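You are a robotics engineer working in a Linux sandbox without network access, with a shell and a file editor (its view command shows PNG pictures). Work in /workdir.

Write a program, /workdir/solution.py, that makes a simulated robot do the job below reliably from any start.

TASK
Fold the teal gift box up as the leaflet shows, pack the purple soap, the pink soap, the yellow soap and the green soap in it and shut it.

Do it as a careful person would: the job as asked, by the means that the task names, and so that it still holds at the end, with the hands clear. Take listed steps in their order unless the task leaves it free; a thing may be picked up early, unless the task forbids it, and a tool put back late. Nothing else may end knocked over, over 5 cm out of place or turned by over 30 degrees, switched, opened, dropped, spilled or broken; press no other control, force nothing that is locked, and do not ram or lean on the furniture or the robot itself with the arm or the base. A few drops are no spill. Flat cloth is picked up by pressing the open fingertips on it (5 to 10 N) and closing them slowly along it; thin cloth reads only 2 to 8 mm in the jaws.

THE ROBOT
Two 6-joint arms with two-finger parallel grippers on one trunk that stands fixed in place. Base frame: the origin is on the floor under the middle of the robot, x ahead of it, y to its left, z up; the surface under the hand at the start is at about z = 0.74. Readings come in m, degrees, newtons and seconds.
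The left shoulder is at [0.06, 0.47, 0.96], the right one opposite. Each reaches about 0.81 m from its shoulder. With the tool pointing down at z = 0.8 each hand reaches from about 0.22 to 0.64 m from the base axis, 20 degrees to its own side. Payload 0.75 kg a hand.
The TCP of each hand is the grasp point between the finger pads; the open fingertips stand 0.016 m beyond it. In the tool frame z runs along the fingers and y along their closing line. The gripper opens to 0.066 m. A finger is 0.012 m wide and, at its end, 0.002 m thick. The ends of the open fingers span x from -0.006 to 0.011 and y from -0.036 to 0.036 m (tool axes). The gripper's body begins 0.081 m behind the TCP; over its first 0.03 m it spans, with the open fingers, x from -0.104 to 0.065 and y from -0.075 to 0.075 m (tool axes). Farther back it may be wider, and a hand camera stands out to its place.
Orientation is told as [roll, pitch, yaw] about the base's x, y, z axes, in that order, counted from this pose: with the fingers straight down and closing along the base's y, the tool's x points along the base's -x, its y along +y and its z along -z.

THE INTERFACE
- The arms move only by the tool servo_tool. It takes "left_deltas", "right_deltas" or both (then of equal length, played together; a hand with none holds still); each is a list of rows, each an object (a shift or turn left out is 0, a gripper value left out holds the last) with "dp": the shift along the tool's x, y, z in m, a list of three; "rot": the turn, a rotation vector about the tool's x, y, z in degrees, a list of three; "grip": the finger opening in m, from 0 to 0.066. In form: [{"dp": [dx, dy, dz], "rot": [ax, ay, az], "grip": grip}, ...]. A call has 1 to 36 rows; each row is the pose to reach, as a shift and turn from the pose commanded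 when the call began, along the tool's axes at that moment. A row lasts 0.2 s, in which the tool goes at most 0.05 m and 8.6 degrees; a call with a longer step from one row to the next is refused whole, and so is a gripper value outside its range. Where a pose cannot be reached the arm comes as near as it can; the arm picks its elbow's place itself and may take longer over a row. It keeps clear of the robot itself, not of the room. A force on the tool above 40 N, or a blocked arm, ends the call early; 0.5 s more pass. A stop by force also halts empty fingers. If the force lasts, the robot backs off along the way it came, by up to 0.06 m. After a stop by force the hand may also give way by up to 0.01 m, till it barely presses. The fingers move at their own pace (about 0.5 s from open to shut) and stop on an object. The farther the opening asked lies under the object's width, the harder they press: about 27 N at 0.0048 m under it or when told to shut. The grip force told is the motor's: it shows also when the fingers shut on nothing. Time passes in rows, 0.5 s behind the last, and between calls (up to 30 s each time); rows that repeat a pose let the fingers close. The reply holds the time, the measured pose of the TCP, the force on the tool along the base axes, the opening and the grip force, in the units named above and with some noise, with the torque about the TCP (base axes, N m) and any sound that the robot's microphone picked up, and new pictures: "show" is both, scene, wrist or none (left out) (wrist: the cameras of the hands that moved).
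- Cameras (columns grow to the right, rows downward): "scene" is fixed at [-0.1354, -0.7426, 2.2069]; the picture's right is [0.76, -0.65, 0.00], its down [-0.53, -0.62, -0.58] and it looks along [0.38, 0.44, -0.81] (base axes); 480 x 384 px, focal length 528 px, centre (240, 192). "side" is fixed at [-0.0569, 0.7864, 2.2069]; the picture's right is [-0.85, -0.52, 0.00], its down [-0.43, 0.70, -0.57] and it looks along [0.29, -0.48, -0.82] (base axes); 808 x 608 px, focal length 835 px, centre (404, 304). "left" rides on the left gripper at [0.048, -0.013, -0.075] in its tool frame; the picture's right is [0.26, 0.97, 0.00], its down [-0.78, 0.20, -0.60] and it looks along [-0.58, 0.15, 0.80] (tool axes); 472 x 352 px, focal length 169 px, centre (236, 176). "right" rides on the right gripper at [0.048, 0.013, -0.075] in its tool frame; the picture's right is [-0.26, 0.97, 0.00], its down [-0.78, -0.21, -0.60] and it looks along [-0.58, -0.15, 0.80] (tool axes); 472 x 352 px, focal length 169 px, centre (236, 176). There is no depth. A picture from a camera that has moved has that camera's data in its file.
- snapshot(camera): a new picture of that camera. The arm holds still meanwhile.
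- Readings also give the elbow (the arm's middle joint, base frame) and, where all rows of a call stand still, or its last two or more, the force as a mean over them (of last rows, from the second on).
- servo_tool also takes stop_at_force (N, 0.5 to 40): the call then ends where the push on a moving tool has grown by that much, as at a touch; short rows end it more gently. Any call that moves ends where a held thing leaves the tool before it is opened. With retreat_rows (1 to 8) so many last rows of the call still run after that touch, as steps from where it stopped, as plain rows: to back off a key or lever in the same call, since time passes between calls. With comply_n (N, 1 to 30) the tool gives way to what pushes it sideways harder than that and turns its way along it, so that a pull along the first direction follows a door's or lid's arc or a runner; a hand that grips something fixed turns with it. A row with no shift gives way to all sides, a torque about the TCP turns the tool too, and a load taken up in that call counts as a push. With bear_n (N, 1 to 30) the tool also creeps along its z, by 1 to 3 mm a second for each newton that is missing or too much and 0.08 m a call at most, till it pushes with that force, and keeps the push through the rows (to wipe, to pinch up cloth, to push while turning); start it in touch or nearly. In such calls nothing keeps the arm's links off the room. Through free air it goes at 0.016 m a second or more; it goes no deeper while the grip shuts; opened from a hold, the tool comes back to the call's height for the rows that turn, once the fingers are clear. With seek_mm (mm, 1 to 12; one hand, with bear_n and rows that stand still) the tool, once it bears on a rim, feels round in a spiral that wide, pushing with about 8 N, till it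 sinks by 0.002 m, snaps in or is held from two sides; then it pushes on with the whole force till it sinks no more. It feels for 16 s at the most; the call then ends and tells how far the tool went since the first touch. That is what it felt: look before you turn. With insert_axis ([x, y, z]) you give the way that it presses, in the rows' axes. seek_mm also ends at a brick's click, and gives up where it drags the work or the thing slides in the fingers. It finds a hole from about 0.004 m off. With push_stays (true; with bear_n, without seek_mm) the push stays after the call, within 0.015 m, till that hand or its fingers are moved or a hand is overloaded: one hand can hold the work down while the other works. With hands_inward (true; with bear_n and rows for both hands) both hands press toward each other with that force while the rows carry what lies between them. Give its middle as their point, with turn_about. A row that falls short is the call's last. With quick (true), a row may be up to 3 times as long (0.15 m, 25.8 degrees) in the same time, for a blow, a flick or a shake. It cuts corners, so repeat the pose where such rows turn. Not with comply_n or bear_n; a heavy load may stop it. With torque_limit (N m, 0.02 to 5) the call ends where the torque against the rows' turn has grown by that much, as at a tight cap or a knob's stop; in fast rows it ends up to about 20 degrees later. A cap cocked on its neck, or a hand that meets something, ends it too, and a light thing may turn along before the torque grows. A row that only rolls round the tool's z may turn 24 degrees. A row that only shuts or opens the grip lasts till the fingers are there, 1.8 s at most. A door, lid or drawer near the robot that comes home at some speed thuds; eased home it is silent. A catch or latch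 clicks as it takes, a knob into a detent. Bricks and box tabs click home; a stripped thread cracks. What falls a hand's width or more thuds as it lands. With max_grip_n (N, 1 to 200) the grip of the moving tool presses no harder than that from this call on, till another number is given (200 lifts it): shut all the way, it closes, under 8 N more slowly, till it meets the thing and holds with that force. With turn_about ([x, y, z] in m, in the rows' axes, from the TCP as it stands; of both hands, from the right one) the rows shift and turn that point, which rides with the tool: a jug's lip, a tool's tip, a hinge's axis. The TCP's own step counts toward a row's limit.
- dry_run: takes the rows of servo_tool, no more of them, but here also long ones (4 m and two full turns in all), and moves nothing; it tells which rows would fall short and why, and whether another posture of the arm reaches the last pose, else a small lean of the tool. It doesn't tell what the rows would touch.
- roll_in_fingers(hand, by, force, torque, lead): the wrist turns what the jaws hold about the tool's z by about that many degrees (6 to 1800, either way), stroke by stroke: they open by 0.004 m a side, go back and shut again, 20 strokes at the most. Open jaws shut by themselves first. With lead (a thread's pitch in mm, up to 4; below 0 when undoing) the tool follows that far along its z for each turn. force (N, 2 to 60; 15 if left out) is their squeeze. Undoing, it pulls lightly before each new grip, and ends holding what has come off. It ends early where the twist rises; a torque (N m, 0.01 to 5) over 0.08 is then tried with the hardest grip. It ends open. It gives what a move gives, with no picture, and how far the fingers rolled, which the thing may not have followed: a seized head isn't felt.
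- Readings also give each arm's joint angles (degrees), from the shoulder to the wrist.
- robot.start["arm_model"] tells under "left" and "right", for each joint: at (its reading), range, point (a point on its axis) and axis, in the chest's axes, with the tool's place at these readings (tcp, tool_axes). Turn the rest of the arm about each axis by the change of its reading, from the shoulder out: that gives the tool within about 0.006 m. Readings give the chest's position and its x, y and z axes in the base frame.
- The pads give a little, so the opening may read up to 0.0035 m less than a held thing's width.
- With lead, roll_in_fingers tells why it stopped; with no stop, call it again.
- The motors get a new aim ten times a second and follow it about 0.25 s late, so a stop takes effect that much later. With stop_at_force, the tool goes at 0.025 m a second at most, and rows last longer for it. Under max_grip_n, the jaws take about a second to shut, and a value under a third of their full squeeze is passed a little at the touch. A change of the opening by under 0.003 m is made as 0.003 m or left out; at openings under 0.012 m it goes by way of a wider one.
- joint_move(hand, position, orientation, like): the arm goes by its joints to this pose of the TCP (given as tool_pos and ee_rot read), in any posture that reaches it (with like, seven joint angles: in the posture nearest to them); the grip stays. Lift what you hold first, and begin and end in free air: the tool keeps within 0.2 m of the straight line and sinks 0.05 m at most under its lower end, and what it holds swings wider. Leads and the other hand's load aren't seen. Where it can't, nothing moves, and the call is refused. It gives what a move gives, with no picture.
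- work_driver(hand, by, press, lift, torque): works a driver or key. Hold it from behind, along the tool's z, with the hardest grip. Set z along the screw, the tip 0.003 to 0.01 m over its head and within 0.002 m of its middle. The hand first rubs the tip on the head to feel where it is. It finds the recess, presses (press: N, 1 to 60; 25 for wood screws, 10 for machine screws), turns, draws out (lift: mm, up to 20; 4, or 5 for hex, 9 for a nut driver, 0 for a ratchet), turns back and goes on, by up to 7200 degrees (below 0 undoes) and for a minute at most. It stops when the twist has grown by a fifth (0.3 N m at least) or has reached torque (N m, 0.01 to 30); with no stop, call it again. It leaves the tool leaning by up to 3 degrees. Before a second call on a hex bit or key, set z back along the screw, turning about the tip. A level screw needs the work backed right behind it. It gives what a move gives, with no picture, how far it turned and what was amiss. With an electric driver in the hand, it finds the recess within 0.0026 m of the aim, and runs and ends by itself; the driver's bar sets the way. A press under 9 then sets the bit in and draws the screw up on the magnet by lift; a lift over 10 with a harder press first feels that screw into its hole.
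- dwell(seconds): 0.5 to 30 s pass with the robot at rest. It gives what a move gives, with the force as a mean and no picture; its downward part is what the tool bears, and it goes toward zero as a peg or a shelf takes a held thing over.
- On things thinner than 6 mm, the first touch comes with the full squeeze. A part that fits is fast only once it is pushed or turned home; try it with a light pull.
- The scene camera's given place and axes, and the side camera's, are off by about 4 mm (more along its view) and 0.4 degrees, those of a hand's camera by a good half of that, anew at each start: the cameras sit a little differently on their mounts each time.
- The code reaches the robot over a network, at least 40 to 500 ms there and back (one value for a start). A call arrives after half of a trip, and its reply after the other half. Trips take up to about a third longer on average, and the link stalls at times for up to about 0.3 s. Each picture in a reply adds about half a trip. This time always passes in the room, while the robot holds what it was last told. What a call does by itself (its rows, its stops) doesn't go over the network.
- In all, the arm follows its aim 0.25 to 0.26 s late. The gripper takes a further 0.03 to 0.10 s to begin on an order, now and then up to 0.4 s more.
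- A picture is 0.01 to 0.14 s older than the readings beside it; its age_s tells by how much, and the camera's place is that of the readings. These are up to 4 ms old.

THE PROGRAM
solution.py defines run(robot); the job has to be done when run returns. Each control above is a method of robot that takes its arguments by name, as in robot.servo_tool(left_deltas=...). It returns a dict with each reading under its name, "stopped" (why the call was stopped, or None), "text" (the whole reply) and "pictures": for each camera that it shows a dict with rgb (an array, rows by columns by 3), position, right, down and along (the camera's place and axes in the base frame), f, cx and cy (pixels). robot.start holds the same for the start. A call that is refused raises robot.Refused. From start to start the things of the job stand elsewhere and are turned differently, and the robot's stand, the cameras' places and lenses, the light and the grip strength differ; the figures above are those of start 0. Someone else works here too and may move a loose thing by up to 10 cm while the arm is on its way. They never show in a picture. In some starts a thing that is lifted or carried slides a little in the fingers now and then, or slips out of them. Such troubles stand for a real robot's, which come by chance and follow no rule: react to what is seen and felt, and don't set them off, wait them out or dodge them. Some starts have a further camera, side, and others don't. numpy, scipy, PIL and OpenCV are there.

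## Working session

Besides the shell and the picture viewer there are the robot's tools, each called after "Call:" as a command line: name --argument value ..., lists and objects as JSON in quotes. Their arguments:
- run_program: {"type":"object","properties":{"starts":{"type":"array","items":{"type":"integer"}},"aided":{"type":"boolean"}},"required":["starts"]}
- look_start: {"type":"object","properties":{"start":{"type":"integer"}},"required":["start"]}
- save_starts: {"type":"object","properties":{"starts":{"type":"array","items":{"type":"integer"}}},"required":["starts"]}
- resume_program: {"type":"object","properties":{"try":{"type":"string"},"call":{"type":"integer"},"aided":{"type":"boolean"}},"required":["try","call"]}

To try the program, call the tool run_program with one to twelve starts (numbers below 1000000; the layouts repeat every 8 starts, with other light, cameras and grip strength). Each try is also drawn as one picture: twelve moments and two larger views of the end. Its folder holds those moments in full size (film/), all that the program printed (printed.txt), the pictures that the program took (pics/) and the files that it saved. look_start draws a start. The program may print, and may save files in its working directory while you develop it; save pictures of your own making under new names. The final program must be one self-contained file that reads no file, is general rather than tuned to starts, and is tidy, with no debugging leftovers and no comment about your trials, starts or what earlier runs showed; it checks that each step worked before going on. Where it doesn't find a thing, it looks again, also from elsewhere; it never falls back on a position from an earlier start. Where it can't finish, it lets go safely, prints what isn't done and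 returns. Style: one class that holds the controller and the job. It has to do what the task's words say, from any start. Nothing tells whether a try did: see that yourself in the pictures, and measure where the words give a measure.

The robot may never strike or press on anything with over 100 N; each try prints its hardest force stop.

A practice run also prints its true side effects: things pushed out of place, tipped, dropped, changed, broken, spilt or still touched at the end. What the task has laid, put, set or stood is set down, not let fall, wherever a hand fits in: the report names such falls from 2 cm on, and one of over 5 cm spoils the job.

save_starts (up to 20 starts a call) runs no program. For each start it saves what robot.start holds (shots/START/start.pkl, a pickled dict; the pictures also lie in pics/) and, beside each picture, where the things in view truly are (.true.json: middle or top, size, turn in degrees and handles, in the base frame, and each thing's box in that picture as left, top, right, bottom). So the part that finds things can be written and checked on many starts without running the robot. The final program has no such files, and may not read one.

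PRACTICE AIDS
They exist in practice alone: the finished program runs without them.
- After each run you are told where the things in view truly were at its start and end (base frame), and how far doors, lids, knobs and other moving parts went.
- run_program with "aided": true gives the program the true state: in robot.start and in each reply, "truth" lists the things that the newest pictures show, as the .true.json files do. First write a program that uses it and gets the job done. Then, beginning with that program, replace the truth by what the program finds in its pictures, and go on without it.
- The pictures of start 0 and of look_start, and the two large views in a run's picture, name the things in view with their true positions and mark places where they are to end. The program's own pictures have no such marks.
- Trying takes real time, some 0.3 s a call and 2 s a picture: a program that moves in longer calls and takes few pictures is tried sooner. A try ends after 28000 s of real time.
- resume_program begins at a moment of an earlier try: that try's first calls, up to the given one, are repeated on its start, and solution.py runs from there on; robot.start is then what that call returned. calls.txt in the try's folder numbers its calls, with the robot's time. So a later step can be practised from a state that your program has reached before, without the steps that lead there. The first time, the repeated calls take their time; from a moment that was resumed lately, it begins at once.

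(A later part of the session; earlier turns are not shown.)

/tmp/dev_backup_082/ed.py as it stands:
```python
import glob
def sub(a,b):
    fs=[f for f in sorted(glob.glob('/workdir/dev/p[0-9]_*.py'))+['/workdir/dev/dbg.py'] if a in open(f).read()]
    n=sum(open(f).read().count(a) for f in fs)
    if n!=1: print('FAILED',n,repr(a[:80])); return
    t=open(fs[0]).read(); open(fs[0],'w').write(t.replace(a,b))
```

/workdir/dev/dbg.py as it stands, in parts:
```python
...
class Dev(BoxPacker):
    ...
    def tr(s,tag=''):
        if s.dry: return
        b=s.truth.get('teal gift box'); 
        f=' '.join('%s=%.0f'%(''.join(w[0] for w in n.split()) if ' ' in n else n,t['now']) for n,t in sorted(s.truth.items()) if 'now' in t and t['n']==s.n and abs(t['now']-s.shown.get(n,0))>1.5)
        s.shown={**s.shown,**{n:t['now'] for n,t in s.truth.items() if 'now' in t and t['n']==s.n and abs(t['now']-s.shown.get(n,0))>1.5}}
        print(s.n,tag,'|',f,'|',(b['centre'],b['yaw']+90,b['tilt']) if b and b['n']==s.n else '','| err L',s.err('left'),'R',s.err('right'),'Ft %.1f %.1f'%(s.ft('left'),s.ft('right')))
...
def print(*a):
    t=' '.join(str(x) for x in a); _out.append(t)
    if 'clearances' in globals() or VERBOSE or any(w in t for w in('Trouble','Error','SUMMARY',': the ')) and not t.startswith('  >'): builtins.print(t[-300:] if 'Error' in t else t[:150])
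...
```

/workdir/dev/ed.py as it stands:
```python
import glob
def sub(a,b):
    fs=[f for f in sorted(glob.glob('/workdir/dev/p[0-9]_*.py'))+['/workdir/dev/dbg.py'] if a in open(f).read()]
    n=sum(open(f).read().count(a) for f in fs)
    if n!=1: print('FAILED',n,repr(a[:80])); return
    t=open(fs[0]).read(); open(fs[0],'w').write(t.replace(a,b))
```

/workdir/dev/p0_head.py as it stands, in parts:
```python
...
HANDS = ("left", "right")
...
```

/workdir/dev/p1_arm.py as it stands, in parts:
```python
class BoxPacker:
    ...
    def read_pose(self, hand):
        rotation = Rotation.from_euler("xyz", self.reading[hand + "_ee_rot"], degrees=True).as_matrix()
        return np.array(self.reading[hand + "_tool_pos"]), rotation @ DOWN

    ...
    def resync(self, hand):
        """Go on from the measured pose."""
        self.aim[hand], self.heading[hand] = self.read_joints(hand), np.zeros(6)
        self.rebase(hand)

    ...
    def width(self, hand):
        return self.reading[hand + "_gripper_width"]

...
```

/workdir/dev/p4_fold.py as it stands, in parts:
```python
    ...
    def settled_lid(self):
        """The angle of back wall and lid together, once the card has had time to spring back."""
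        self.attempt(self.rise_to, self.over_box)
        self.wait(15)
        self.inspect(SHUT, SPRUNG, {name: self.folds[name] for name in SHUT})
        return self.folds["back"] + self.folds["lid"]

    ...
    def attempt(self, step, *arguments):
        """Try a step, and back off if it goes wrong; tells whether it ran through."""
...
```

```bash
cd /workdir; cat dev/p2_cal.py; cat dev/final.py dev/mk.sh dev/from.sh dev/from.py dev/dbg.py
```

```text
    # ---- cameras ----

    @staticmethod
    def nominal_mount(hand):
        sign = SIGN[hand]
        return (np.array([0.0474, -sign * 0.0127, -0.0746]),
                np.array([[sign * 0.2565, 0.9665, 0.0], [-0.7755, sign * 0.2058, -0.5968],
                          [-0.5768, sign * 0.1531, 0.8024]]))

    def shot(self, camera, reply=None):
        """A picture with what is needed to place its camera."""
        picture = (reply or self.call("snapshot", camera=camera))["pictures"][camera]
        shot = {"camera": camera, "rgb": picture["rgb"], "f": picture["f"],
                "centre": np.array([picture["cx"], picture["cy"]], float),
                "position": np.array(picture["position"]),
                "axes": np.array([picture["right"], picture["down"], picture["along"]])}
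        if camera in HANDS:
            shot["joints"] = self.read_joints(camera)
            shot["width"] = self.reading[camera + "_gripper_width"]
        return shot

    def tool_view(self, shot, mount):
        position, axes = self.nominal_mount(shot["camera"])
        return dict(shot, position=position + mount[:3] / 1000, axes=axes @ from_vector(np.radians(mount[3:])).T)

    def view(self, shot, offset=None, error=None):
        """The shot with its camera where it truly was; error is a further shift (mm) and turn (degrees)."""
        hand = shot["camera"]
        position, axes = shot["position"], shot["axes"]
        if hand in HANDS:
            local = self.tool_view(shot, self.mount[hand])
            at, tool = self.links(hand, shot["joints"] + (self.offset[hand] if offset is None else offset))[:2]
            position, axes = at + tool @ local["position"], local["axes"] @ tool.T
        if error is not None:
            position, axes = position + error[:3] / 1000, axes @ from_vector(np.radians(error[3:])).T
        return dict(shot, position=position, axes=axes)

    def calibrate_mount(self, hand, shots):
        """Find how the hand camera sits on its mount from the outline of the open fingers."""
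        points, along, inside = [], [], []
        for sign in (1, -1):
            for (start, end), count in zip(FINGER_EDGES, (24, 4, 20, 6)):
                flip, jaw = np.array([1, sign, 1]), shots[0]["width"] / 2 * Y
                points += [(start + part * (end - start) + jaw) * flip for part in np.linspace(0, 1, count)]
                along += [(end - start) * flip * 0.01] * count
                inside += [(np.array([0, 0.006, min(-0.01, start[2] - 0.005)]) + jaw) * flip] * count
        points, along, inside = np.array(points), np.array(along), np.array(inside)

        def outline(mount):
            view = self.tool_view(shots[0], mount)
            pixels = project(view, points)
            normals = (project(view, points + along) - pixels) @ [[0, 1], [-1, 0]]
            normals *= np.sign(((pixels - project(view, inside)) * normals).sum(1))[:, None]
            return pixels, normals / np.linalg.norm(normals, axis=1)[:, None]

        mount = np.zeros(6)
        for reach in (16, 10, 5, 3, 2):
            pixels, normals = outline(mount)
            offsets = np.arange(-reach - 3, reach + 3.01, 0.25)
            found = []
            for shot in shots:
                light = profiles(shot["rgb"] @ np.float32([0.3, 0.59, 0.11]), pixels, normals, offsets)
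                rise = np.nan_to_num(light[:, 16:-8] - light[:, 8:-16]) * (light[:, :-24] < 90)
                height, place = peaks(rise, offsets[12:-12])
                found.append((pixels + place[:, None] * normals, height > 20))

            def residuals(trial):
                at, across = outline(trial)
                gaps = [((target - at) * across).sum(1)[good] for target, good in found]
                return np.r_[soften(np.concatenate(gaps) / 0.5, max(reach / 3, 1)), trial / [2, 2, 2, 0.25, 0.25, 0.25]]

            mount = least_squares(residuals, mount).x
        self.mount[hand] = mount

    # ---- the flat blank ----

    @staticmethod
    def colours(rgb):
        """How teal and how much like bare wood each pixel is."""
        red, green, blue = np.moveaxis(rgb.astype(np.float32), 2, 0)
        total = red + green + blue + 30
        teal = (np.minimum(green, blue) - red - 1.5 * np.maximum(green - blue - 0.04 * total, 0)) / total
        return teal, np.minimum((red - blue) / total, (red - 70) / 300)

    @staticmethod
    def blank_distance():
        """Signed distance to the flat blank's outline on a 1 mm grid about the box frame's origin."""
        mask = cv2.morphologyEx((BLANK > 0).astype(np.uint8), cv2.MORPH_CLOSE, np.ones((5, 5), np.uint8))
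        return (cv2.distanceTransform(1 - mask, cv2.DIST_L2, 5) - cv2.distanceTransform(mask, cv2.DIST_L2, 5)) / 1000

    def find_blank(self, shots):
        """The blank's rough place: where it covers the most teal and the least wood in the fixed cameras."""
        cell, height = 0.004, self.box[2]
        grid = np.stack(np.meshgrid(np.arange(0, 0.9, cell), np.arange(-0.6, 0.6, cell), [height], indexing="ij"), -1)
        score = 0
        for shot in shots:
            teal, wood = self.colours(shot["rgb"])
            pixels = project(shot, grid[:, :, 0]).astype(np.float32) - 0.5
            vote = (teal > 0.06).astype(np.float32) - (wood > 0.08)
            score = score + cv2.remap(vote, pixels[..., 0], pixels[..., 1], cv2.INTER_LINEAR)
        distance = self.blank_distance()
        local = np.stack(np.meshgrid(*[np.arange(-75, 76) * cell] * 2, indexing="ij"), -1)
        best = (-np.inf, None)
        for yaw in range(-90, 91, 2):
            index = np.round(local @ turn(Z, yaw)[:2, :2] * 1000 + 500).astype(int)
            gap = distance[index[..., 0], index[..., 1]]
            pattern = ((gap < 0) - 1.0 * ((gap >= 0) & (gap < 0.015))).astype(np.float32)
            match = cv2.filter2D(score, -1, pattern, borderType=cv2.BORDER_CONSTANT) / (gap < 0).sum()
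            if match.max() > best[0]:
                best = (match.max(), np.r_[grid[np.unravel_index(match.argmax(), match.shape)][0], yaw])
        return best[1] if best[0] > 0.35 else None

    def rough_offsets(self, hand, shots):
        """Joint offsets that lay the border between teal and wood roughly on the blank's outline."""
        distance = self.blank_distance()
        axes, origin = self.box_frame()
        borders = []
        for shot in shots:
            teal, wood = self.colours(shot["rgb"])
            near_wood = cv2.dilate((wood > 0.08).astype(np.uint8), np.ones((5, 5), np.uint8)) > 0
            pixels = np.argwhere((teal > 0.06) & near_wood)[::8, ::-1] + 0.5
            spots = on_level(self.view(shot), pixels, origin[2] + CARD)
            borders.append(pixels[np.linalg.norm(spots - origin, axis=1) < 0.33])

        def residuals(offset, scale):
            gaps = []
            for shot, pixels in zip(shots, borders):
                local = (on_level(self.view(shot, offset), pixels, origin[2] + CARD) - origin) @ axes
                gaps.append(map_coordinates(distance, local[:, :2].T * 1000 + 500, order=1, mode="nearest"))
            return np.r_[soften(np.concatenate(gaps) / 0.01, scale), offset / [1, 1, 1, 3, 3, 3]]

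        for scale in (3, 1, 0.4):
            self.offset[hand] = least_squares(residuals, self.offset[hand], args=(scale,), diff_step=None).x

    # ---- following the box as it is folded ----

    def votes(self, shots):
        """For each shot its view, and a thinned-out set of its teal (+1) and wood (-1) pixels."""
        samples = []
        for shot in shots:
            teal, wood = self.colours(cv2.resize(shot["rgb"], None, fx=0.2, fy=0.2, interpolation=cv2.INTER_AREA))
            vote = (teal > 0.06).astype(float) - (wood > 0.08)
            samples.append((self.view(shot), np.argwhere(vote)[:, ::-1] * 5 + 2.5, vote[vote != 0]))
        return samples

    @staticmethod
    def votes_covered(samples, box, folds):
        panels = placed_panels(box, folds)
        return np.concatenate([vote[covered(view, pixels, panels)] for view, pixels, vote in samples])

    def agreement(self, samples):
        """Near 1 where the model lies on teal, less where it lies on wood."""
        votes = self.votes_covered(samples, self.box, self.folds)
        return votes.sum() / (len(votes) + 20)

    def search_box(self, samples, boxes, guesses):
        """From the best of these places and each guess at some creases, move the
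        model till it covers the most teal and the least wood."""
        unsure = list(guesses[0])

        def score(values):
            return self.votes_covered(samples, values[:4], {**self.folds, **dict(zip(unsure, values[4:]))}).sum()

        def climb(values):
            best = score(values)
            for size in (8, 4, 2, 1, 2, 1):
                moved = True
                while moved:
                    moved = False
                    for step in np.vstack([steps, -steps]) * size:
                        trial = values + step
                        value = score(trial) if np.all(trial[4:] > -5) else best
                        if value > best + 2 * size:
                            best, values, moved = value, trial, True
            return values

        steps = np.delete(np.diag([0.002, 0.002, 0, 1.0] + [3.0] * len(unsure)), 2, 0)
        starts = [max((np.r_[box, [guess[name] for name in unsure]] for box in boxes), key=score) for guess in guesses]
        ends = [climb(start) for start in starts]
        values = ends[np.argmax([score(end) - 5 * rank for rank, end in enumerate(ends)])]
        self.box = values[:4]
        self.folds.update(zip(unsure, values[4:]))

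    def rim_edges(self, view, panels, reach):
        """The rim points that are seen against the table: panel, point, pixel where it is, edge normal."""
        index, local, outward = RIMS
        rotations, shifts = panels[0][index], panels[1][index]
        above = np.einsum("ni,ni->n", rotations[..., 2], view["position"] - shifts) > CARD / 2
        local = local + CARD * above[:, None] * Z

        def seen(points):
            return project(view, np.einsum("nij,nj->ni", rotations, points) + shifts)
        pixels = seen(local)
        normals = (seen(local + np.cross(outward, Z) * 0.001) - pixels) @ [[0, 1], [-1, 0]]
        normals *= np.sign(((seen(local + outward * 0.001) - pixels) * normals).sum(1))[:, None]
        normals /= np.linalg.norm(normals, axis=1)[:, None] + 1e-12
        strip = np.maximum(((seen(local * [1, 1, 0] + CARD * ~above[:, None] * Z) - pixels) * normals).sum(1), 0)
        beyond = pixels + (strip[:, None] + 3) * normals
        free = ~covered(view, beyond, panels) & ~covered(view, beyond + reach * normals, panels)
        free &= covered(view, pixels - 2.5 * normals, panels)
        offsets = np.arange(-reach - 4, reach + 4.01, 0.5)
        teal = np.nan_to_num(profiles(self.colours(view["rgb"])[0], pixels, normals, offsets))
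        red = np.nan_to_num(profiles(view["rgb"][..., 0].astype(np.float32), beyond, normals, offsets))
        fall = (teal[:, 6:-10] - teal[:, 10:-6]) * (teal[:, 2:-14] > 0.05) * (red[:, 10:-6] > 80)
        height, place = peaks(fall, offsets[8:-8])
        good = free & (height > 0.05)
        return index[good], local[good], (pixels + place[:, None] * normals)[good], normals[good]

    def fit_box(self, shots, unsure, spread, reaches):
        """Fit the box, its creases and the arms' joint offsets to its outline in hand pictures,
        and keep the angles of the unsure creases."""
        loose = {name: 10.0 if name in unsure else 4.0 for name, angle in self.folds.items() if angle or name in unsure}
        count = 16 + len(loose)
        spread = np.r_[spread["offset"], spread["offset"], spread["box"], list(loose.values()),
                       np.tile(spread["camera"], len(shots))]
        start = np.r_[self.calibrated["left"], self.calibrated["right"], self.box,
                      [self.folds[name] for name in loose], np.zeros(6 * len(shots))]
        used = [np.r_[6 * HANDS.index(shot["camera"]) + np.arange(6), 12:count, count + 6 * number + np.arange(6)]
                for number, shot in enumerate(shots)]

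        def scene(own, shot):
            folds = {**self.folds, **dict(zip(loose, own[10:]))}
            return self.view(shot, own[:6], own[-6:]), placed_panels(own[6:10], folds)

        def gaps(own, shot, edges):
            (view, (rotations, shifts)), (index, local, pixels, normals) = scene(own, shot), edges
            points = np.einsum("nij,nj->ni", rotations[index], local) + shifts[index]
            return ((project(view, points) - pixels) * normals).sum(1)

        values = np.r_[self.offset["left"], self.offset["right"], start[12:]]
        for reach in reaches:
            found = [self.rim_edges(*scene(values[part], shot), reach) for part, shot in zip(used, shots)]
            for _ in range(3):
                normal, slope = np.diag(spread ** -2.0), (values - start) / spread ** 2
                for part, shot, edges in zip(used, shots, found):
                    gap = gaps(values[part], shot, edges)
                    jacobian = np.stack([(gaps(values[part] + nudge, shot, edges) - gap) / nudge.max()
                                         for nudge in np.diag(spread[part]) * 1e-3], 1)
                    weight = 1 / (1 + (gap / (reach / 4)) ** 2)
                    normal[np.ix_(part, part)] += jacobian.T @ (jacobian * weight[:, None])
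                    slope[part] += jacobian.T @ (gap * weight)
                values = values - np.linalg.solve(normal, slope)
        for shot, part in zip(shots, used):
            self.offset[shot["camera"]] = values[part[:6]]
        self.box = values[12:16]
        self.folds.update((name, angle) for name, angle in zip(loose, values[16:]) if name in unsure)
        self.report_sd = dict(zip(loose, np.sqrt(np.diag(np.linalg.inv(normal)))[16:]))

    def look(self, *guesses, helpers=(), earlier=()):
        """Find the box from where the hands are. Each guess holds angles that the same few creases may have."""
        guesses = guesses or ({},)
        shots = [*earlier, *(self.shot(hand) for hand in HANDS)]
        samples, last = self.votes(shots + [self.shot(camera) for camera in helpers]), self.box
        self.search_box(samples, [last], guesses)
        if self.agreement(samples) < 0.8:
            shifts, yaws = np.arange(-0.12, 0.121, 0.03), range(-40, 41, 20)
            self.search_box(samples, [last + [x, y, 0, yaw] for x in shifts for y in shifts for yaw in yaws], guesses)
        if self.agreement(samples) < 0.6:
            self.box = last
            raise Trouble("the box is not seen")
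        self.report_fit = self.agreement(samples)
        self.fit_box(shots, list(guesses[0]), LOOK_SPREAD, (8, 4, 2))
        for hand in HANDS:
            self.rebase(hand)
        return shots

    def inspect(self, *guesses):
        """Find the box from above; failing that, from the sides and with the help of the fixed cameras."""
< truncated lines 269-295 >
        """The x at which the wood begins, beside the box."""
        xs, found = np.arange(0.19, 0.32, 0.001), []
        for shot in shots:
            ys = SIGN[shot["camera"]] * np.arange(0.2, 0.36, 0.005)
            grid = np.stack(np.meshgrid(xs, ys, self.box[2]), -1)[:, :, 0]
            pixels = project(self.view(shot), grid).astype(np.float32) - 0.5
            wood = cv2.remap(self.colours(shot["rgb"])[1], pixels[..., 0], pixels[..., 1], cv2.INTER_LINEAR)
            height, place = peaks(np.median(wood[:, 6:] - wood[:, :-6], 0)[None], xs[3:-3])
            found += list(place[height > 0.03])
        if not found:
            raise Trouble("the table's edge is not seen")
        return np.mean(found)

    def soap_votes(self, rgb, name):
        """+1 where a picture has that soap's colour, -1 where it has another; the wood sets the white balance."""
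        wood = rgb[self.colours(rgb)[1] > 0.08]
        gain = [1.0, 0.835, 0.62] / np.median(wood, 0) * np.median(wood[:, 0]) if len(wood) > 500 else 1.0
        hue, saturation, value = cv2.split(cv2.cvtColor((rgb * gain / 255).astype(np.float32), cv2.COLOR_RGB2HSV))
        low, high = SOAP_HUES[name]
        coloured = (saturation > 0.2) & (value > 0.2)
        own = coloured & ((hue - low) % 360 < high - low) & ((saturation > 0.45) | (value > 0.8) | (name != "yellow"))
        return 2.0 * own - coloured

    def fit_soap(self, view, name, level):
        """The place at which a soap's outline covers most of its colour, and the share of it that does."""
        vote = self.soap_votes(view["rgb"], name)
        spots = on_level(view, np.argwhere(vote > 0)[:, ::-1] + 0.5, level + 0.014)[:, :2]
        counts, xs, ys = np.histogram2d(*spots.T, [np.arange(0.2, 0.8, 0.01), np.arange(-0.6, 0.6, 0.01)])
        counts = cv2.GaussianBlur(counts, (0, 0), 2.5)
        row, column = np.unravel_index(counts.argmax(), counts.shape)
        corners = SOAP * [[x, y, z] for x in (-0.5, 0.5) for y in (-0.5, 0.5) for z in (0, 1)]

        def inside(place):
            mask = np.zeros(vote.shape, np.uint8)
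            outline = np.clip(project(view, corners @ turn(Z, place[3]).T + place[:3]) - 0.5, -2000, 2000)
            cv2.fillConvexPoly(mask, cv2.convexHull(np.round(outline * 16).astype(np.int32)), 1, shift=4)
            return vote[mask > 0]

        def score(place):
            return inside(place).sum()

        shifts = np.arange(-0.015, 0.03, 0.01)
        place = max((np.array([xs[row] + x, ys[column] + y, level, yaw])
                     for x in shifts for y in shifts for yaw in range(-90, 90, 15)), key=score)
        steps = np.diag([0.001, 0.001, 0, 1.5])[[0, 1, 3]]
        for size in (8, 4, 4, 2, 2, 1, 1, 0.5):
            for step in steps * size:
                trials = place + np.arange(-2, 3)[:, None] * step
                scores = np.array([score(trial) for trial in trials])
                place = trials[scores == scores.max()].mean(0)
        place[3] = (place[3] + 90) % 180 - 90
        return place, (inside(place) > 0).sum() / (len(inside(place)) + 30)

    def find_soap(self, name, shots, lift=0.0):
        """Note where the soap is seen in these shots, that high over the table; tells whether it is seen at all."""
        fits = [self.fit_soap(self.view(shot), name, self.box[2] + lift) for shot in shots]
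        best, share = max(fits, key=lambda fit: fit[1])
        self.report_soap = share
        if share > 0.25:
            alike = [place[:2] for place, part in fits
                     if lift and part > 0.2 and np.linalg.norm((place - best)[:2]) < 0.035]
            self.soaps[name] = np.r_[np.mean(alike or [best[:2]], 0), self.box[2], best[3]]
        return share > 0.25

    def find_soaps(self, names):
        """Look for these soaps over both sides of the table, then over the box, then with the fixed cameras."""
        for pose, cameras in ((self.over_side, HANDS), (self.over_box, HANDS),
                              (self.over_box, self.fixed), (self.over_side, self.fixed)):
            self.rise_to(pose)
            shots = [self.shot(camera) for camera in cameras]
            names = [name for name in names if not self.find_soap(name, shots)]
            if not names:
                return
        raise Trouble("the %s soap is not seen" % names[0])

    def survey(self):
        """Find the flat blank and the table's edge, and calibrate arms and hand cameras on the blank."""
        for pose, cameras in ((self.over_side, self.fixed), (self.over_box, self.fixed + HANDS)):
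            self.both(lambda hand: [pose(hand)], hold=2, free=True)
            box = self.find_blank([self.view(self.shot(camera)) for camera in cameras])
            if box is not None:
                break
        else:
            raise Trouble("the flat box is not seen")
        self.box, beside, shots = box, [self.shot(hand) for hand in HANDS], []
        self.report("rough", self.box)
        frame = np.array([max(box[0], 0.39), 0.5 * box[1], box[2], 0])
        poses = [partial(self.pose, tip=tip, yaw=yaw, lean=lean, toward=toward, frame=frame)
                 for tip, yaw, lean, toward in SURVEY]
        for pose in poses + [self.over_box]:
            reply = self.both(lambda hand: [pose(hand)], hold=2, show="wrist", free=True)
            shots += [self.shot(hand, reply) for hand in HANDS]
        for hand in HANDS:
            own = [shot for shot in shots if shot["camera"] == hand]
            self.calibrate_mount(hand, own)
            self.rough_offsets(hand, own)
        self.fit_box(shots, (), SURVEY_SPREAD, (10, 6, 3, 2))
        self.report("fit", self.box)
        for hand in HANDS:
            self.rebase(hand)
        if min(self.agreement([sample]) for sample in self.votes(shots)) < 0.8:
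            raise Trouble("the pictures of the flat box do not agree")
        self.calibrated = dict(self.offset)
        self.edge = self.find_edge(beside)
        self.report("edge", self.edge)

    def report(self, *items):
        pass
# builds the final program (no reports) as /workdir/solution.py
import glob,re
t=''.join(open(f).read() for f in sorted(glob.glob('/workdir/dev/p[0-9]_*.py')))
t=t.replace('\n    def report(self, *items):\n        pass\n','')
t=re.sub(r'(?m)^ *self\.report\w*[ (].*\n','',t)
t=re.sub(r'(?m)^.*# dev\n','',t)
t+='\n\ndef run(robot):\n    BoxPacker(robot).work()\n'
open('/workdir/solution.py','w').write(t); compile(t,'solution.py','exec'); print(len(t.split('\n')),'lines', 'report' in t)
#!/bin/bash
# usage: mk.sh experiment.py [checkpoint.pkl]
cd /workdir
cat dev/p[0-9]_*.py dev/dbg.py $1 > solution.py
if [ -n "$2" ]; then echo "STATE='$(base64 -w0 $2)'" >> solution.py; python3 -c "import pickle;print('resume at call',pickle.load(open('$2','rb'))['n'])"; else echo "STATE=None" >> solution.py; fi
python3 -m py_compile solution.py
#!/bin/bash
# from.sh RUN K : build for resuming after stage K of that run
cd /workdir; printf "def main(s):\n    job(s,$2,${3:-8})\n" > dev/from.py; dev/mk.sh dev/from.py runs/$1*/ck_$2.pkl
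def main(s):
    job(s,8,8)

import pickle, base64, traceback, time
np.set_printoptions(precision=4,suppress=True,linewidth=220)
SHORT={'left side':'left side','right side':'right side','front wall':'front','wall top':'top','inner wall':'inner','back wall':'back','lid':'lid','lid flap':'tuck','left lid wing':'left wing','right lid wing':'right wing'}
def ab(n): return ''.join(w[0] for w in n.split()) if ' ' in n else n
class Dev(BoxPacker):
    def boot(s,state=None):
        s.log=[]; s.looks=[]; s.shots=[]; s.n=0; s.truth={}
        if state:
            d=pickle.loads(base64.b64decode(state)); s.__dict__.update(d)
            s.reading=dict(s.reading,**{k:v for k,v in s.robot.start.items()})
            s.robot.start['pictures']=dict.fromkeys(d.get('cams',('scene',)))
            if 'fixed' not in d: s.fixed=tuple(c for c in s.robot.start['pictures'] if c not in HANDS)
            if 'calibrated' not in d: s.calibrated=dict(s.offset)
            if not hasattr(s,'adrift'): s.adrift=set()
            if not hasattr(s,'looks'): s.looks=[]
            if 'goal' not in d:
                s.goal={}; [s.rebase(h) for h in HANDS]
        s.note(s.robot.start)
    def note(s,r):
        for t in r.get('truth') or []:
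            n=t['name'].replace('teal gift box ',''); s.truth[SHORT.get(n,n)]=dict(t,n=s.n)
    def call(s,control,**a):
        r=super().call(control,**a); s.n+=1; s.note(r)
        s.log.append(dict(n=s.n,r={k:v for k,v in r.items() if k!='pictures'},offset=dict(s.offset),aim=dict(s.aim),heading=dict(s.heading),box=s.box.copy(),folds=dict(s.folds)))
        for l in r['text'].split('\n'):
            if any(w in l for w in('reach','sound','clear','click','short','hear','stopped')): print('  >',s.n,l[:160])
        return r
    def report(s,*a):
        if s.dry: return
        if len(a)==1 and s.truth: s.tr(a[0])
        else: print(s.n,*a)
    def play(s,tracks,**k):
        st={h:(s.aim[h]+s.offset[h],s.grip[h]) for h in HANDS}; worst={}
        for i in range(0,len(next(iter(tracks.values()))),1):
            for h,t in tracks.items(): st[h]=(t[i][0]+s.offset[h],t[i][1])
            if s.dry:
                for n,v in clearances(s,st,tracks if k.get('free') and i>2 else ()).items(): worst[n]=min(worst.get(n,1),v)
        bad={n:round(v*1000) for n,v in worst.items() if v<(.022 if 'j6' in n else .015 if 'table' in n else .012)}
        bad,s.lastbad={n:v for n,v in bad.items() if v<s.lastbad.get(n,99)-1},bad
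        if bad: print('  !! call',s.n+1,traceback.extract_stack()[-3].name,traceback.extract_stack()[-4].name,bad)
        return super().play(tracks,**k)
    carrier=None; dry=False; shown={}; lastbad={}
    def soap(s,n):
        t=s.truth[n+' soap']; return np.r_[np.array(t['centre'][:2])+s.tdelta[:2],s.box[2],(t['yaw']+180)%180-90]
    def ck(s,name):
        if s.dry: return
        s.cams=list(s.robot.start['pictures']); d={k:v for k,v in s.__dict__.items() if k not in('robot','log','looks','shots')}; d['reading']={k:v for k,v in s.reading.items() if k!='pictures'}
        pickle.dump(d,open(f'ck_{name}.pkl','wb')); print('== ck',name,'call',s.n,'t',s.reading['t'])
    def tr(s,tag=''):
        if s.dry: return
        b=s.truth.get('teal gift box'); 
        f=' '.join('%s=%.0f'%(''.join(w[0] for w in n.split()) if ' ' in n else n,t['now']) for n,t in sorted(s.truth.items()) if 'now' in t and t['n']==s.n and abs(t['now']-s.shown.get(n,0))>1.5)
        s.shown={**s.shown,**{n:t['now'] for n,t in s.truth.items() if 'now' in t and t['n']==s.n and abs(t['now']-s.shown.get(n,0))>1.5}}
        print(s.n,tag,'|',f,'|',(b['centre'],b['yaw']+90,b['tilt']) if b and b['n']==s.n else '','| err L',s.err('left'),'R',s.err('right'),'Ft %.1f %.1f'%(s.ft('left'),s.ft('right')))
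    def shot(s,c,reply=None):
        r=super().shot(c,reply); s.shots.append(dict(r,n=s.n,truth=dict(s.truth),box=s.box.copy(),folds=dict(s.folds),offset=dict(s.offset))); return r
    def look(s,*g,**k):
        if s.dry:
            if g: s.folds.update(g[0])
            return [None]
        b=s.box.copy(); r=super().look(*g,**k)
        e=''
        if s.truth:
            if not hasattr(s,'tdelta'): s.tdelta=s.box-s.tbox(); print('tdelta',s.tdelta)
            e=(s.box-s.tbox()-s.tdelta)*[1000,1000,1000,1]; e[3]=(e[3]+180)%360-180; e='err %s'%e[[0,1,3]].round(1)
        fr=[f.name for f in traceback.extract_stack()]; tag=fr[-2][:3]+':'+fr[-3]
        print(s.n,tag,'a%.2f'%s.report_fit,'mv',((s.box-b)*[1000,1000,1000,1])[[0,1,3]].round().astype(int),e,' '.join('%s=%.0f~%.0f(%s)'%(ab(n),s.folds[n],s.report_sd[n],s.truth.get(n,{}).get('now')) for n in (g[0] if g else ())))
        return r
    def report_second(s,shots,guesses,short):
        if short or not SECOND: return
        keep=s.box.copy(),dict(s.folds),dict(s.offset)
        s.attempt(s.look_closer,shots,guesses)
        s.box,s.folds,s.offset=keep; [s.rebase(h) for h in HANDS]
    def find_soap(s,n,shots,*a):
        if s.dry: return True
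        r=super().find_soap(n,shots,*a); t=s.truth.get(n+' soap'); e=''
        if t and r and hasattr(s,'tdelta'):
            e=(s.soaps[n]-s.soap(n))*[1000,1000,0,1]; e[3]=(e[3]+90)%180-90; e='err %s'%e[[0,1,3]].round().astype(int)
        if a or len(shots)==1 or not r or s.report_soap<.45 or n not in s.told: print(s.n,n,'%.2f'%s.report_soap,s.soaps.get(n),e)
        s.told=s.told|{n}
        return r
    told=set()
    def survey(s):
        if s.dry: return
        super().survey()
        if s.truth: s.tdelta=s.box-s.tbox(); print('tdelta',s.tdelta,'true edge',s.edge-s.tdelta[0])
    def check_grip(s,*a):
        if not s.dry: super().check_grip(*a)
    def ft(s,h):
        q=s.read_joints(h); c=s.solve_joints(h,*s.command[h],q)[0]; at,tool,P,A=s.links(h,q)
        m=np.cross(A[0],at+tool@TIP-P[0]); return (c-q)[0]*STIFFNESS[0]/np.linalg.norm(m)*np.sign(m[0])
    def tbox(s):
        A=[[0,0,0]];B=[s.truth['teal gift box']['centre']]
        T=panel_poses({n:t['now'] for n,t in s.truth.items() if 'now' in t})
        mid={'front ear':.1327,'back ear':.1327}
        for n,t in s.truth.items():
            if n in PANELS and t['n']==s.truth['teal gift box']['n'] and n in('left side','right side','front','back'):
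                A.append([*PANELS[n][1],0]);B.append(t['pivot'])
        A=np.array(A)[:,:2];B=np.array(B)[:,:2];a=A-A.mean(0);b=B-B.mean(0)
        yaw=np.degrees(np.arctan2((a[:,0]*b[:,1]-a[:,1]*b[:,0]).sum(),(a*b).sum())) if len(A)>2 else s.truth['teal gift box']['yaw']+90
        return np.r_[B.mean(0)-turn(Z,yaw)[:2,:2]@A.mean(0),.74,yaw]
    def sync(s):
        if s.dry: return
        if not hasattr(s,'tdelta'): s.tdelta=s.box-s.tbox()
        s.box=s.tbox()+s.tdelta
    def err(s,h):
        return np.round(1000*(s.true_pose(h)[0]-s.goal[h][0])).astype(int)
def job(s,first=0,last=8):
    for i,(n,f) in list(enumerate(s.stages()))[first:last+1]:
        f(); s.ck(str(i+1)); s.done=i+1
import builtins,io
_out=[]
def print(*a):
    t=' '.join(str(x) for x in a); _out.append(t)
    if 'clearances' in globals() or VERBOSE or any(w in t for w in('Trouble','Error','SUMMARY',': the ')) and not t.startswith('  >'): builtins.print(t[-300:] if 'Error' in t else t[:150])
VERBOSE=False
SECOND=False
def run(robot):
    if STATE:
        s=Dev.__new__(Dev); s.robot=robot
    else: s=Dev(robot)
    s.boot(STATE); s.dry='clearances' in globals()
    if s.dry: robot.s=s
    try: main(s)
    except Trouble as t: print('Trouble',t)
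    except Exception: print(traceback.format_exc()[-1500:])
    if not s.dry:
        print('SUMMARY done',getattr(s,'done',0),'calls',s.n,' '.join('%s=%.0f'%(ab(n),t['now']) for n,t in sorted(s.truth.items()) if 'now' in t)); open('out.txt','w').write('\n'.join(_out)+'\n')
    if not s.dry: pickle.dump(dict(shots=s.shots,calibrated=s.calibrated,tdelta=getattr(s,'tdelta',None),log=s.log,offset=s.offset,mount=s.mount,chain=s.chain,lag_data=s.lag_data),open('log.pkl','wb'))
```

```bash
cd /workdir; ls runs | tail -15; sed -n 440,470p runs/085_start32/calls.txt | cut -c1-150; cat runs/085_start32/printed.txt
```

```text
082_start22
082_start23
082_start24
083_start21
084_start22
085_start25
085_start26
085_start27
085_start28
085_start29
085_start30
085_start31
085_start32
086_start32
087_start32
440 935.1 s servo_tool
441 936.2 s servo_tool
442 937.2 s servo_tool
443 938.2 s servo_tool
444 939.4 s servo_tool
445 940.9 s servo_tool
446 941.9 s servo_tool
447 942.8 s servo_tool
448 943.8 s servo_tool
449 945.0 s servo_tool
450 946.1 s servo_tool
451 948.1 s servo_tool
452 949.9 s servo_tool
453 955.5 s servo_tool
454 955.5 s snapshot
455 955.6 s snapshot
456 961.2 s servo_tool
457 961.2 s snapshot
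458 961.3 s snapshot
459 963.6 s servo_tool
460 965.4 s servo_tool
461 967.5 s servo_tool
462 968.9 s servo_tool
463 974.5 s servo_tool
464 974.5 s snapshot
465 974.6 s snapshot
466 979.7 s servo_tool
467 979.8 s snapshot
468 979.9 s snapshot
469 982.1 s servo_tool
470 983.1 s servo_tool
shut lid: the arm was stopped in row 3 (left hand): the force on the tool passed its limit at 40 N (the readings are from after the stop); the commanded pose is now the measured one
shut lid: the box is not seen
The box is folded, packed and shut.
```

```bash
cd /workdir; cat > dev/press1.py <<'E'
VERBOSE=True
def main(s):
    s.n=453
    for h in HANDS:
        s.command[h]=s.read_pose(h); s.adrift.add(h); s.grip[h]=s.width(h); s.resync(h)
    s.box=np.array([s.edge+.115,.03,s.box[2],-90.]); s.folds.update(back=90,lid=53)
    a=s.settled_lid(); print('angle',a,s.box); s.tr('before')
    s.attempt(s.press_lid)
    a=s.settled_lid(); print('angle',a,s.box); s.tr('after')
E
dev/mk.sh dev/press1.py runs/086_start32/ck_8.pkl; sed -n 262,300p dev/p2_cal.py
```

```text
resume at call 409
        self.fit_box(shots, list(guesses[0]), LOOK_SPREAD, (8, 4, 2))
        for hand in HANDS:
            self.rebase(hand)
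        return shots

    def inspect(self, *guesses):
        """Find the box from above; failing that, from the sides and with the help of the fixed cameras."""
        for pose, helpers in ((self.over_box, ()), (self.over_side, self.fixed), (self.over_box, self.fixed)):
            if self.attempt(self.rise_to, pose):
                with suppress(Trouble):
                    return self.look(*guesses, helpers=helpers)
        raise Trouble("the box is not seen")

    def look_closer(self, shots, guesses):
        """Add a view from straight above, which shows the flaps that these shots have edge-on."""
        self.rise_to(self.over_middle)
        self.look(*guesses, earlier=shots)
        self.rise_to(self.over_box)

    def approach(self, goals, height=None):
        """Hover over the goals that a function gives, find the box from there, and go down to them."""
        for _ in range(3):
            self.travel({hand: self.raised(goal, height) for hand, goal in goals().items()}, height, hold=2)
            last = self.box
            self.look()
            if np.all(np.abs(self.box - last) < [0.02, 0.02, 1, 8]):
                self.travel(goals(), height)
                return
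            self.rise_to(self.over_box)
        raise Trouble("the box does not stay where it is")

    # ---- the table and the soaps ----

    def find_edge(self, shots):
        """The x at which the wood begins, beside the box."""
        xs, found = np.arange(0.19, 0.32, 0.001), []
        for shot in shots:
            ys = SIGN[shot["camera"]] * np.arange(0.2, 0.36, 0.005)
            grid = np.stack(np.meshgrid(xs, ys, self.box[2]), -1)[:, :, 0]
```

Call:
resume_program --try "085_start32" --call 453 --aided true

```text
start 32: the program ran to its end; ended at 1012 s after 16 calls; force stops 1, the hardest at 40 N; side effects: none; picture: runs/088_start32/film.png
truly, at the start (base frame, m): teal gift box middle [0.388, -0.002, 0.741], turned -101.0 degrees; purple soap middle [0.404, 0.27, 0.749], turned -46.0 degrees; teal gift box inside top [0.389, -0.002, 0.743], turned -101.0 degrees; pink soap middle [0.604, 0.185, 0.749], turned -60.0 degrees; yellow soap middle [0.395, -0.284, 0.749], turned -68.0 degrees; green soap middle [0.506, -0.23, 0.749], turned -107.0 degrees; teal gift box right side middle [0.363, -0.131, 0.741], turned to 0.0 degrees (shut 90.0, open 0.0); teal gift box right back ear middle [0.441, -0.146, 0.741], turned to 0.0 degrees (shut 90.0, open 0.0); teal gift box right front ear middle [0.283, -0.116, 0.741], turned to 0.0 degrees (shut 90.0, open 0.0); teal gift box right lid wing middle [0.519, -0.151, 0.741], turned to 0.0 degrees (shut 90.0, open 0.0); teal gift box left front ear middle [0.333, 0.143, 0.741], turned to 0.0 degrees (shut 90.0, open 0.0); teal gift box left side middle [0.413, 0.128, 0.741], turned to 0.0 degrees (shut 90.0, open 0.0); teal gift box back wall middle [0.466, -0.017, 0.741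], turned to -0.0 degrees (shut 90.0, open 0.0); teal gift box wall top middle [0.286, 0.018, 0.741], turned to -0.0 degrees (shut 90.0, open 0.0); teal gift box front wall middle [0.309, 0.013, 0.741], turned to -0.0 degrees (shut 90.0, open 0.0); teal gift box inner wall middle [0.263, 0.022, 0.741], turned to -0.0 degrees (shut 90.0, open 0.0)
truly, at the end (base frame, m): teal gift box middle [0.366, 0.054, 0.741], turned -178.0 degrees; purple soap middle [0.44, 0.058, 0.752], turned -178.0 degrees; teal gift box inside top [0.366, 0.052, 0.743], turned -178.0 degrees; pink soap middle [0.392, 0.054, 0.752], turned -177.0 degrees; yellow soap middle [0.289, 0.053, 0.752], turned -176.0 degrees; green soap middle [0.338, 0.051, 0.752], turned -177.0 degrees; teal gift box wall top middle [0.364, 0.11, 0.783], turned to 82.4 degrees (shut 90.0, open 0.0); teal gift box front wall middle [0.364, 0.113, 0.762], turned to 89.3 degrees (shut 90.0, open 0.0); teal gift box inner wall middle [0.364, 0.106, 0.763], turned to 96.5 degrees (shut 90.0, open 0.0); teal gift box lid flap middle [0.364, 0.102, 0.76], turned to 83.2 degrees (shut 90.0, open 0.0); teal gift box left front ear middle [0.45, 0.113, 0.762], turned to 89.5 degrees (shut 90.0, open 0.0); teal gift box lid middle [0.366, 0.047, 0.779], turned to 96.3 degrees (shut 90.0, open 0.0); teal gift box right front ear middle [0.278, 0.107, 0.762], turned to 89.5 degrees (shut 90.0, open 0.0); teal gift box left lid wing middle [0.472, 0.052, 0.764], turned to 93.0 degrees (shut 90.0, open 0.0); teal gift box left side middle [0.477, 0.058, 0.762], turned to 89.8 degrees (shut 90.0, open 0.0); teal gift box back wall middle [0.367, -0.006, 0.762], turned to 87.2 degrees (shut 90.0, open 0.0)
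truly, parts that move: teal gift box right side turns from 90 (shut) to 0 (open) degrees: 0 at the start, 0 to 133.1 on the way, 88.6 at the end; teal gift box right back ear turns from 90 (shut) to 0 (open) degrees: 0 at the start, -0.4 to 143.5 on the way, 89.4 at the end; teal gift box right front ear turns from 90 (shut) to 0 (open) degrees: 0 at the start, 0 to 143.4 on the way, 89.5 at the end; teal gift box right lid wing turns from 90 (shut) to 0 (open) degrees: 0 at the start, 0 to 168.6 on the way, 99.7 at the end; teal gift box left front ear turns from 90 (shut) to 0 (open) degrees: 0 at the start, 0 to 142.9 on the way, 89.5 at the end; teal gift box left side turns from 90 (shut) to 0 (open) degrees: 0 at the start, -0.1 to 130.2 on the way, 89.8 at the end; teal gift box back wall turns from 90 (shut) to 0 (open) degrees: -0 at the start, -2.3 to 91.1 on the way, 87.2 at the end; teal gift box wall top turns from 90 (shut) to 0 (open) degrees: -0 at the start, -3.2 to 94.3 on the way, 82.4 at the end
458 ins:settled_lid a0.97 mv [ 4 29  1] err [-0.7  4.  -1.1] back=89~1(45.6) lid=80~1(83.5) tuck=44~10(91.1)
angle 169.63851611311355 [  0.3608   0.0588   0.7408 -89.139 ]
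458 before | inner=96 lid=84 rw=100 top=82 tuck=91 | ([0.366, 0.054, 0.741], -88.0, 0) | err L [ 3 -1  4] R [1 0 2] Ft 0.0 -0.4
461 app:press_lid a0.83 mv [  3 -11   1] err [ 2.3 -6.6  0.3] 
464 pressed | back=87 lbe=90 lid=96 rbe=89 tuck=83 | ([0.366, 0.054, 0.741], -88.0, 0) | err L [ 1 -2  2] R [2 1 3] Ft -0.3 -0.3
469 ins:settled_lid a0.97 mv [1 8 0] err [ 3.3  1.3 -0.3] back=85~1(87.2) lid=92~1(96.3) tuck=96~9(83.2)
angle 177.19909376307018 [  0.3645   0.0563   0.7407 -88.5273]
469 after | lw=93 | ([0.366, 0.054, 0.741], -88.0, 0) | err L [-1  1 -1] R [1 2 3] Ft -0.4 0.1
SUMMARY done 7 calls 469 back=87 front=89 inner=96 lbe=90 lfe=90 ls=90 lw=93 lid=96 rbe=89 rfe=90 rs=89 rw=100 top=82 tuck=83
```

```bash
cd /workdir; for d in runs/080* runs/081* runs/082* runs/083* runs/084* runs/087*; do echo $d $(grep -h -E "ins:(shut|settled_lid)" $d/out.txt | grep -o -E "back=.*" | sed 's/tuck.*//' | tr '\n' ';'); done
```

```text
runs/080_start10
runs/080_start11
runs/080_start12
runs/080_start13
runs/080_start14
runs/080_start15
runs/080_start16
runs/080_start9
runs/081_start13 back=85~1(87.1) lid=91~1(94.5) ;
runs/082_start17 back=85~1(87.9) lid=92~1(95.6) ;
runs/082_start18 back=87~1(87.2) lid=101~3(95.5) ;
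runs/082_start19 back=84~1(87.0) lid=92~1(93.5) ;
runs/082_start20 back=82~1(87.5) lid=94~1(96.1) ;
runs/082_start21 back=36~1(81.4) lid=69~1(45.7) ;back=87~1(87.1) lid=90~1(95.0) ;
runs/082_start22 back=60~1(89.0) lid=37~1(46.7) ;back=89~1(87.2) lid=89~1(95.4) ;
runs/082_start23 back=85~1(87.2) lid=91~1(95.5) ;
runs/082_start24 back=86~1(87.0) lid=91~1(94.2) ;
runs/083_start21
runs/084_start22 back=85~1(90.1) lid=92~1(93.5) ;
runs/087_start32 back=84~1(87.0) lid=93~1(94.2) ;
```

```bash
cd /workdir/dev; python3 - <<'E'
from ed import sub
sub("if 145 < angle <= 172:","if 145 < angle <= 175:")
E
cd ..; python3 dev/final.py; awk 'length>120' solution.py; grep -n -i -E "report|debug|# dev|trial|start [0-9]" solution.py | head; python3 -m pyflakes solution.py 2>/dev/null; cp solution.py dev/final_089.py
```

```text
1469 lines False
632:            def residuals(trial):
633:                at, across = outline(trial)
635:                return np.r_[soften(np.concatenate(gaps) / 0.5, max(reach / 3, 1)), trial / [2, 2, 2, 0.25, 0.25, 0.25]]
736:                        trial = values + step
737:                        value = score(trial) if np.all(trial[4:] > -5) else best
739:                            best, values, moved = value, trial, True
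906:                trials = place + np.arange(-2, 3)[:, None] * step
907:                scores = np.array([score(trial) for trial in trials])
908:                place = trials[scores == scores.max()].mean(0)
```

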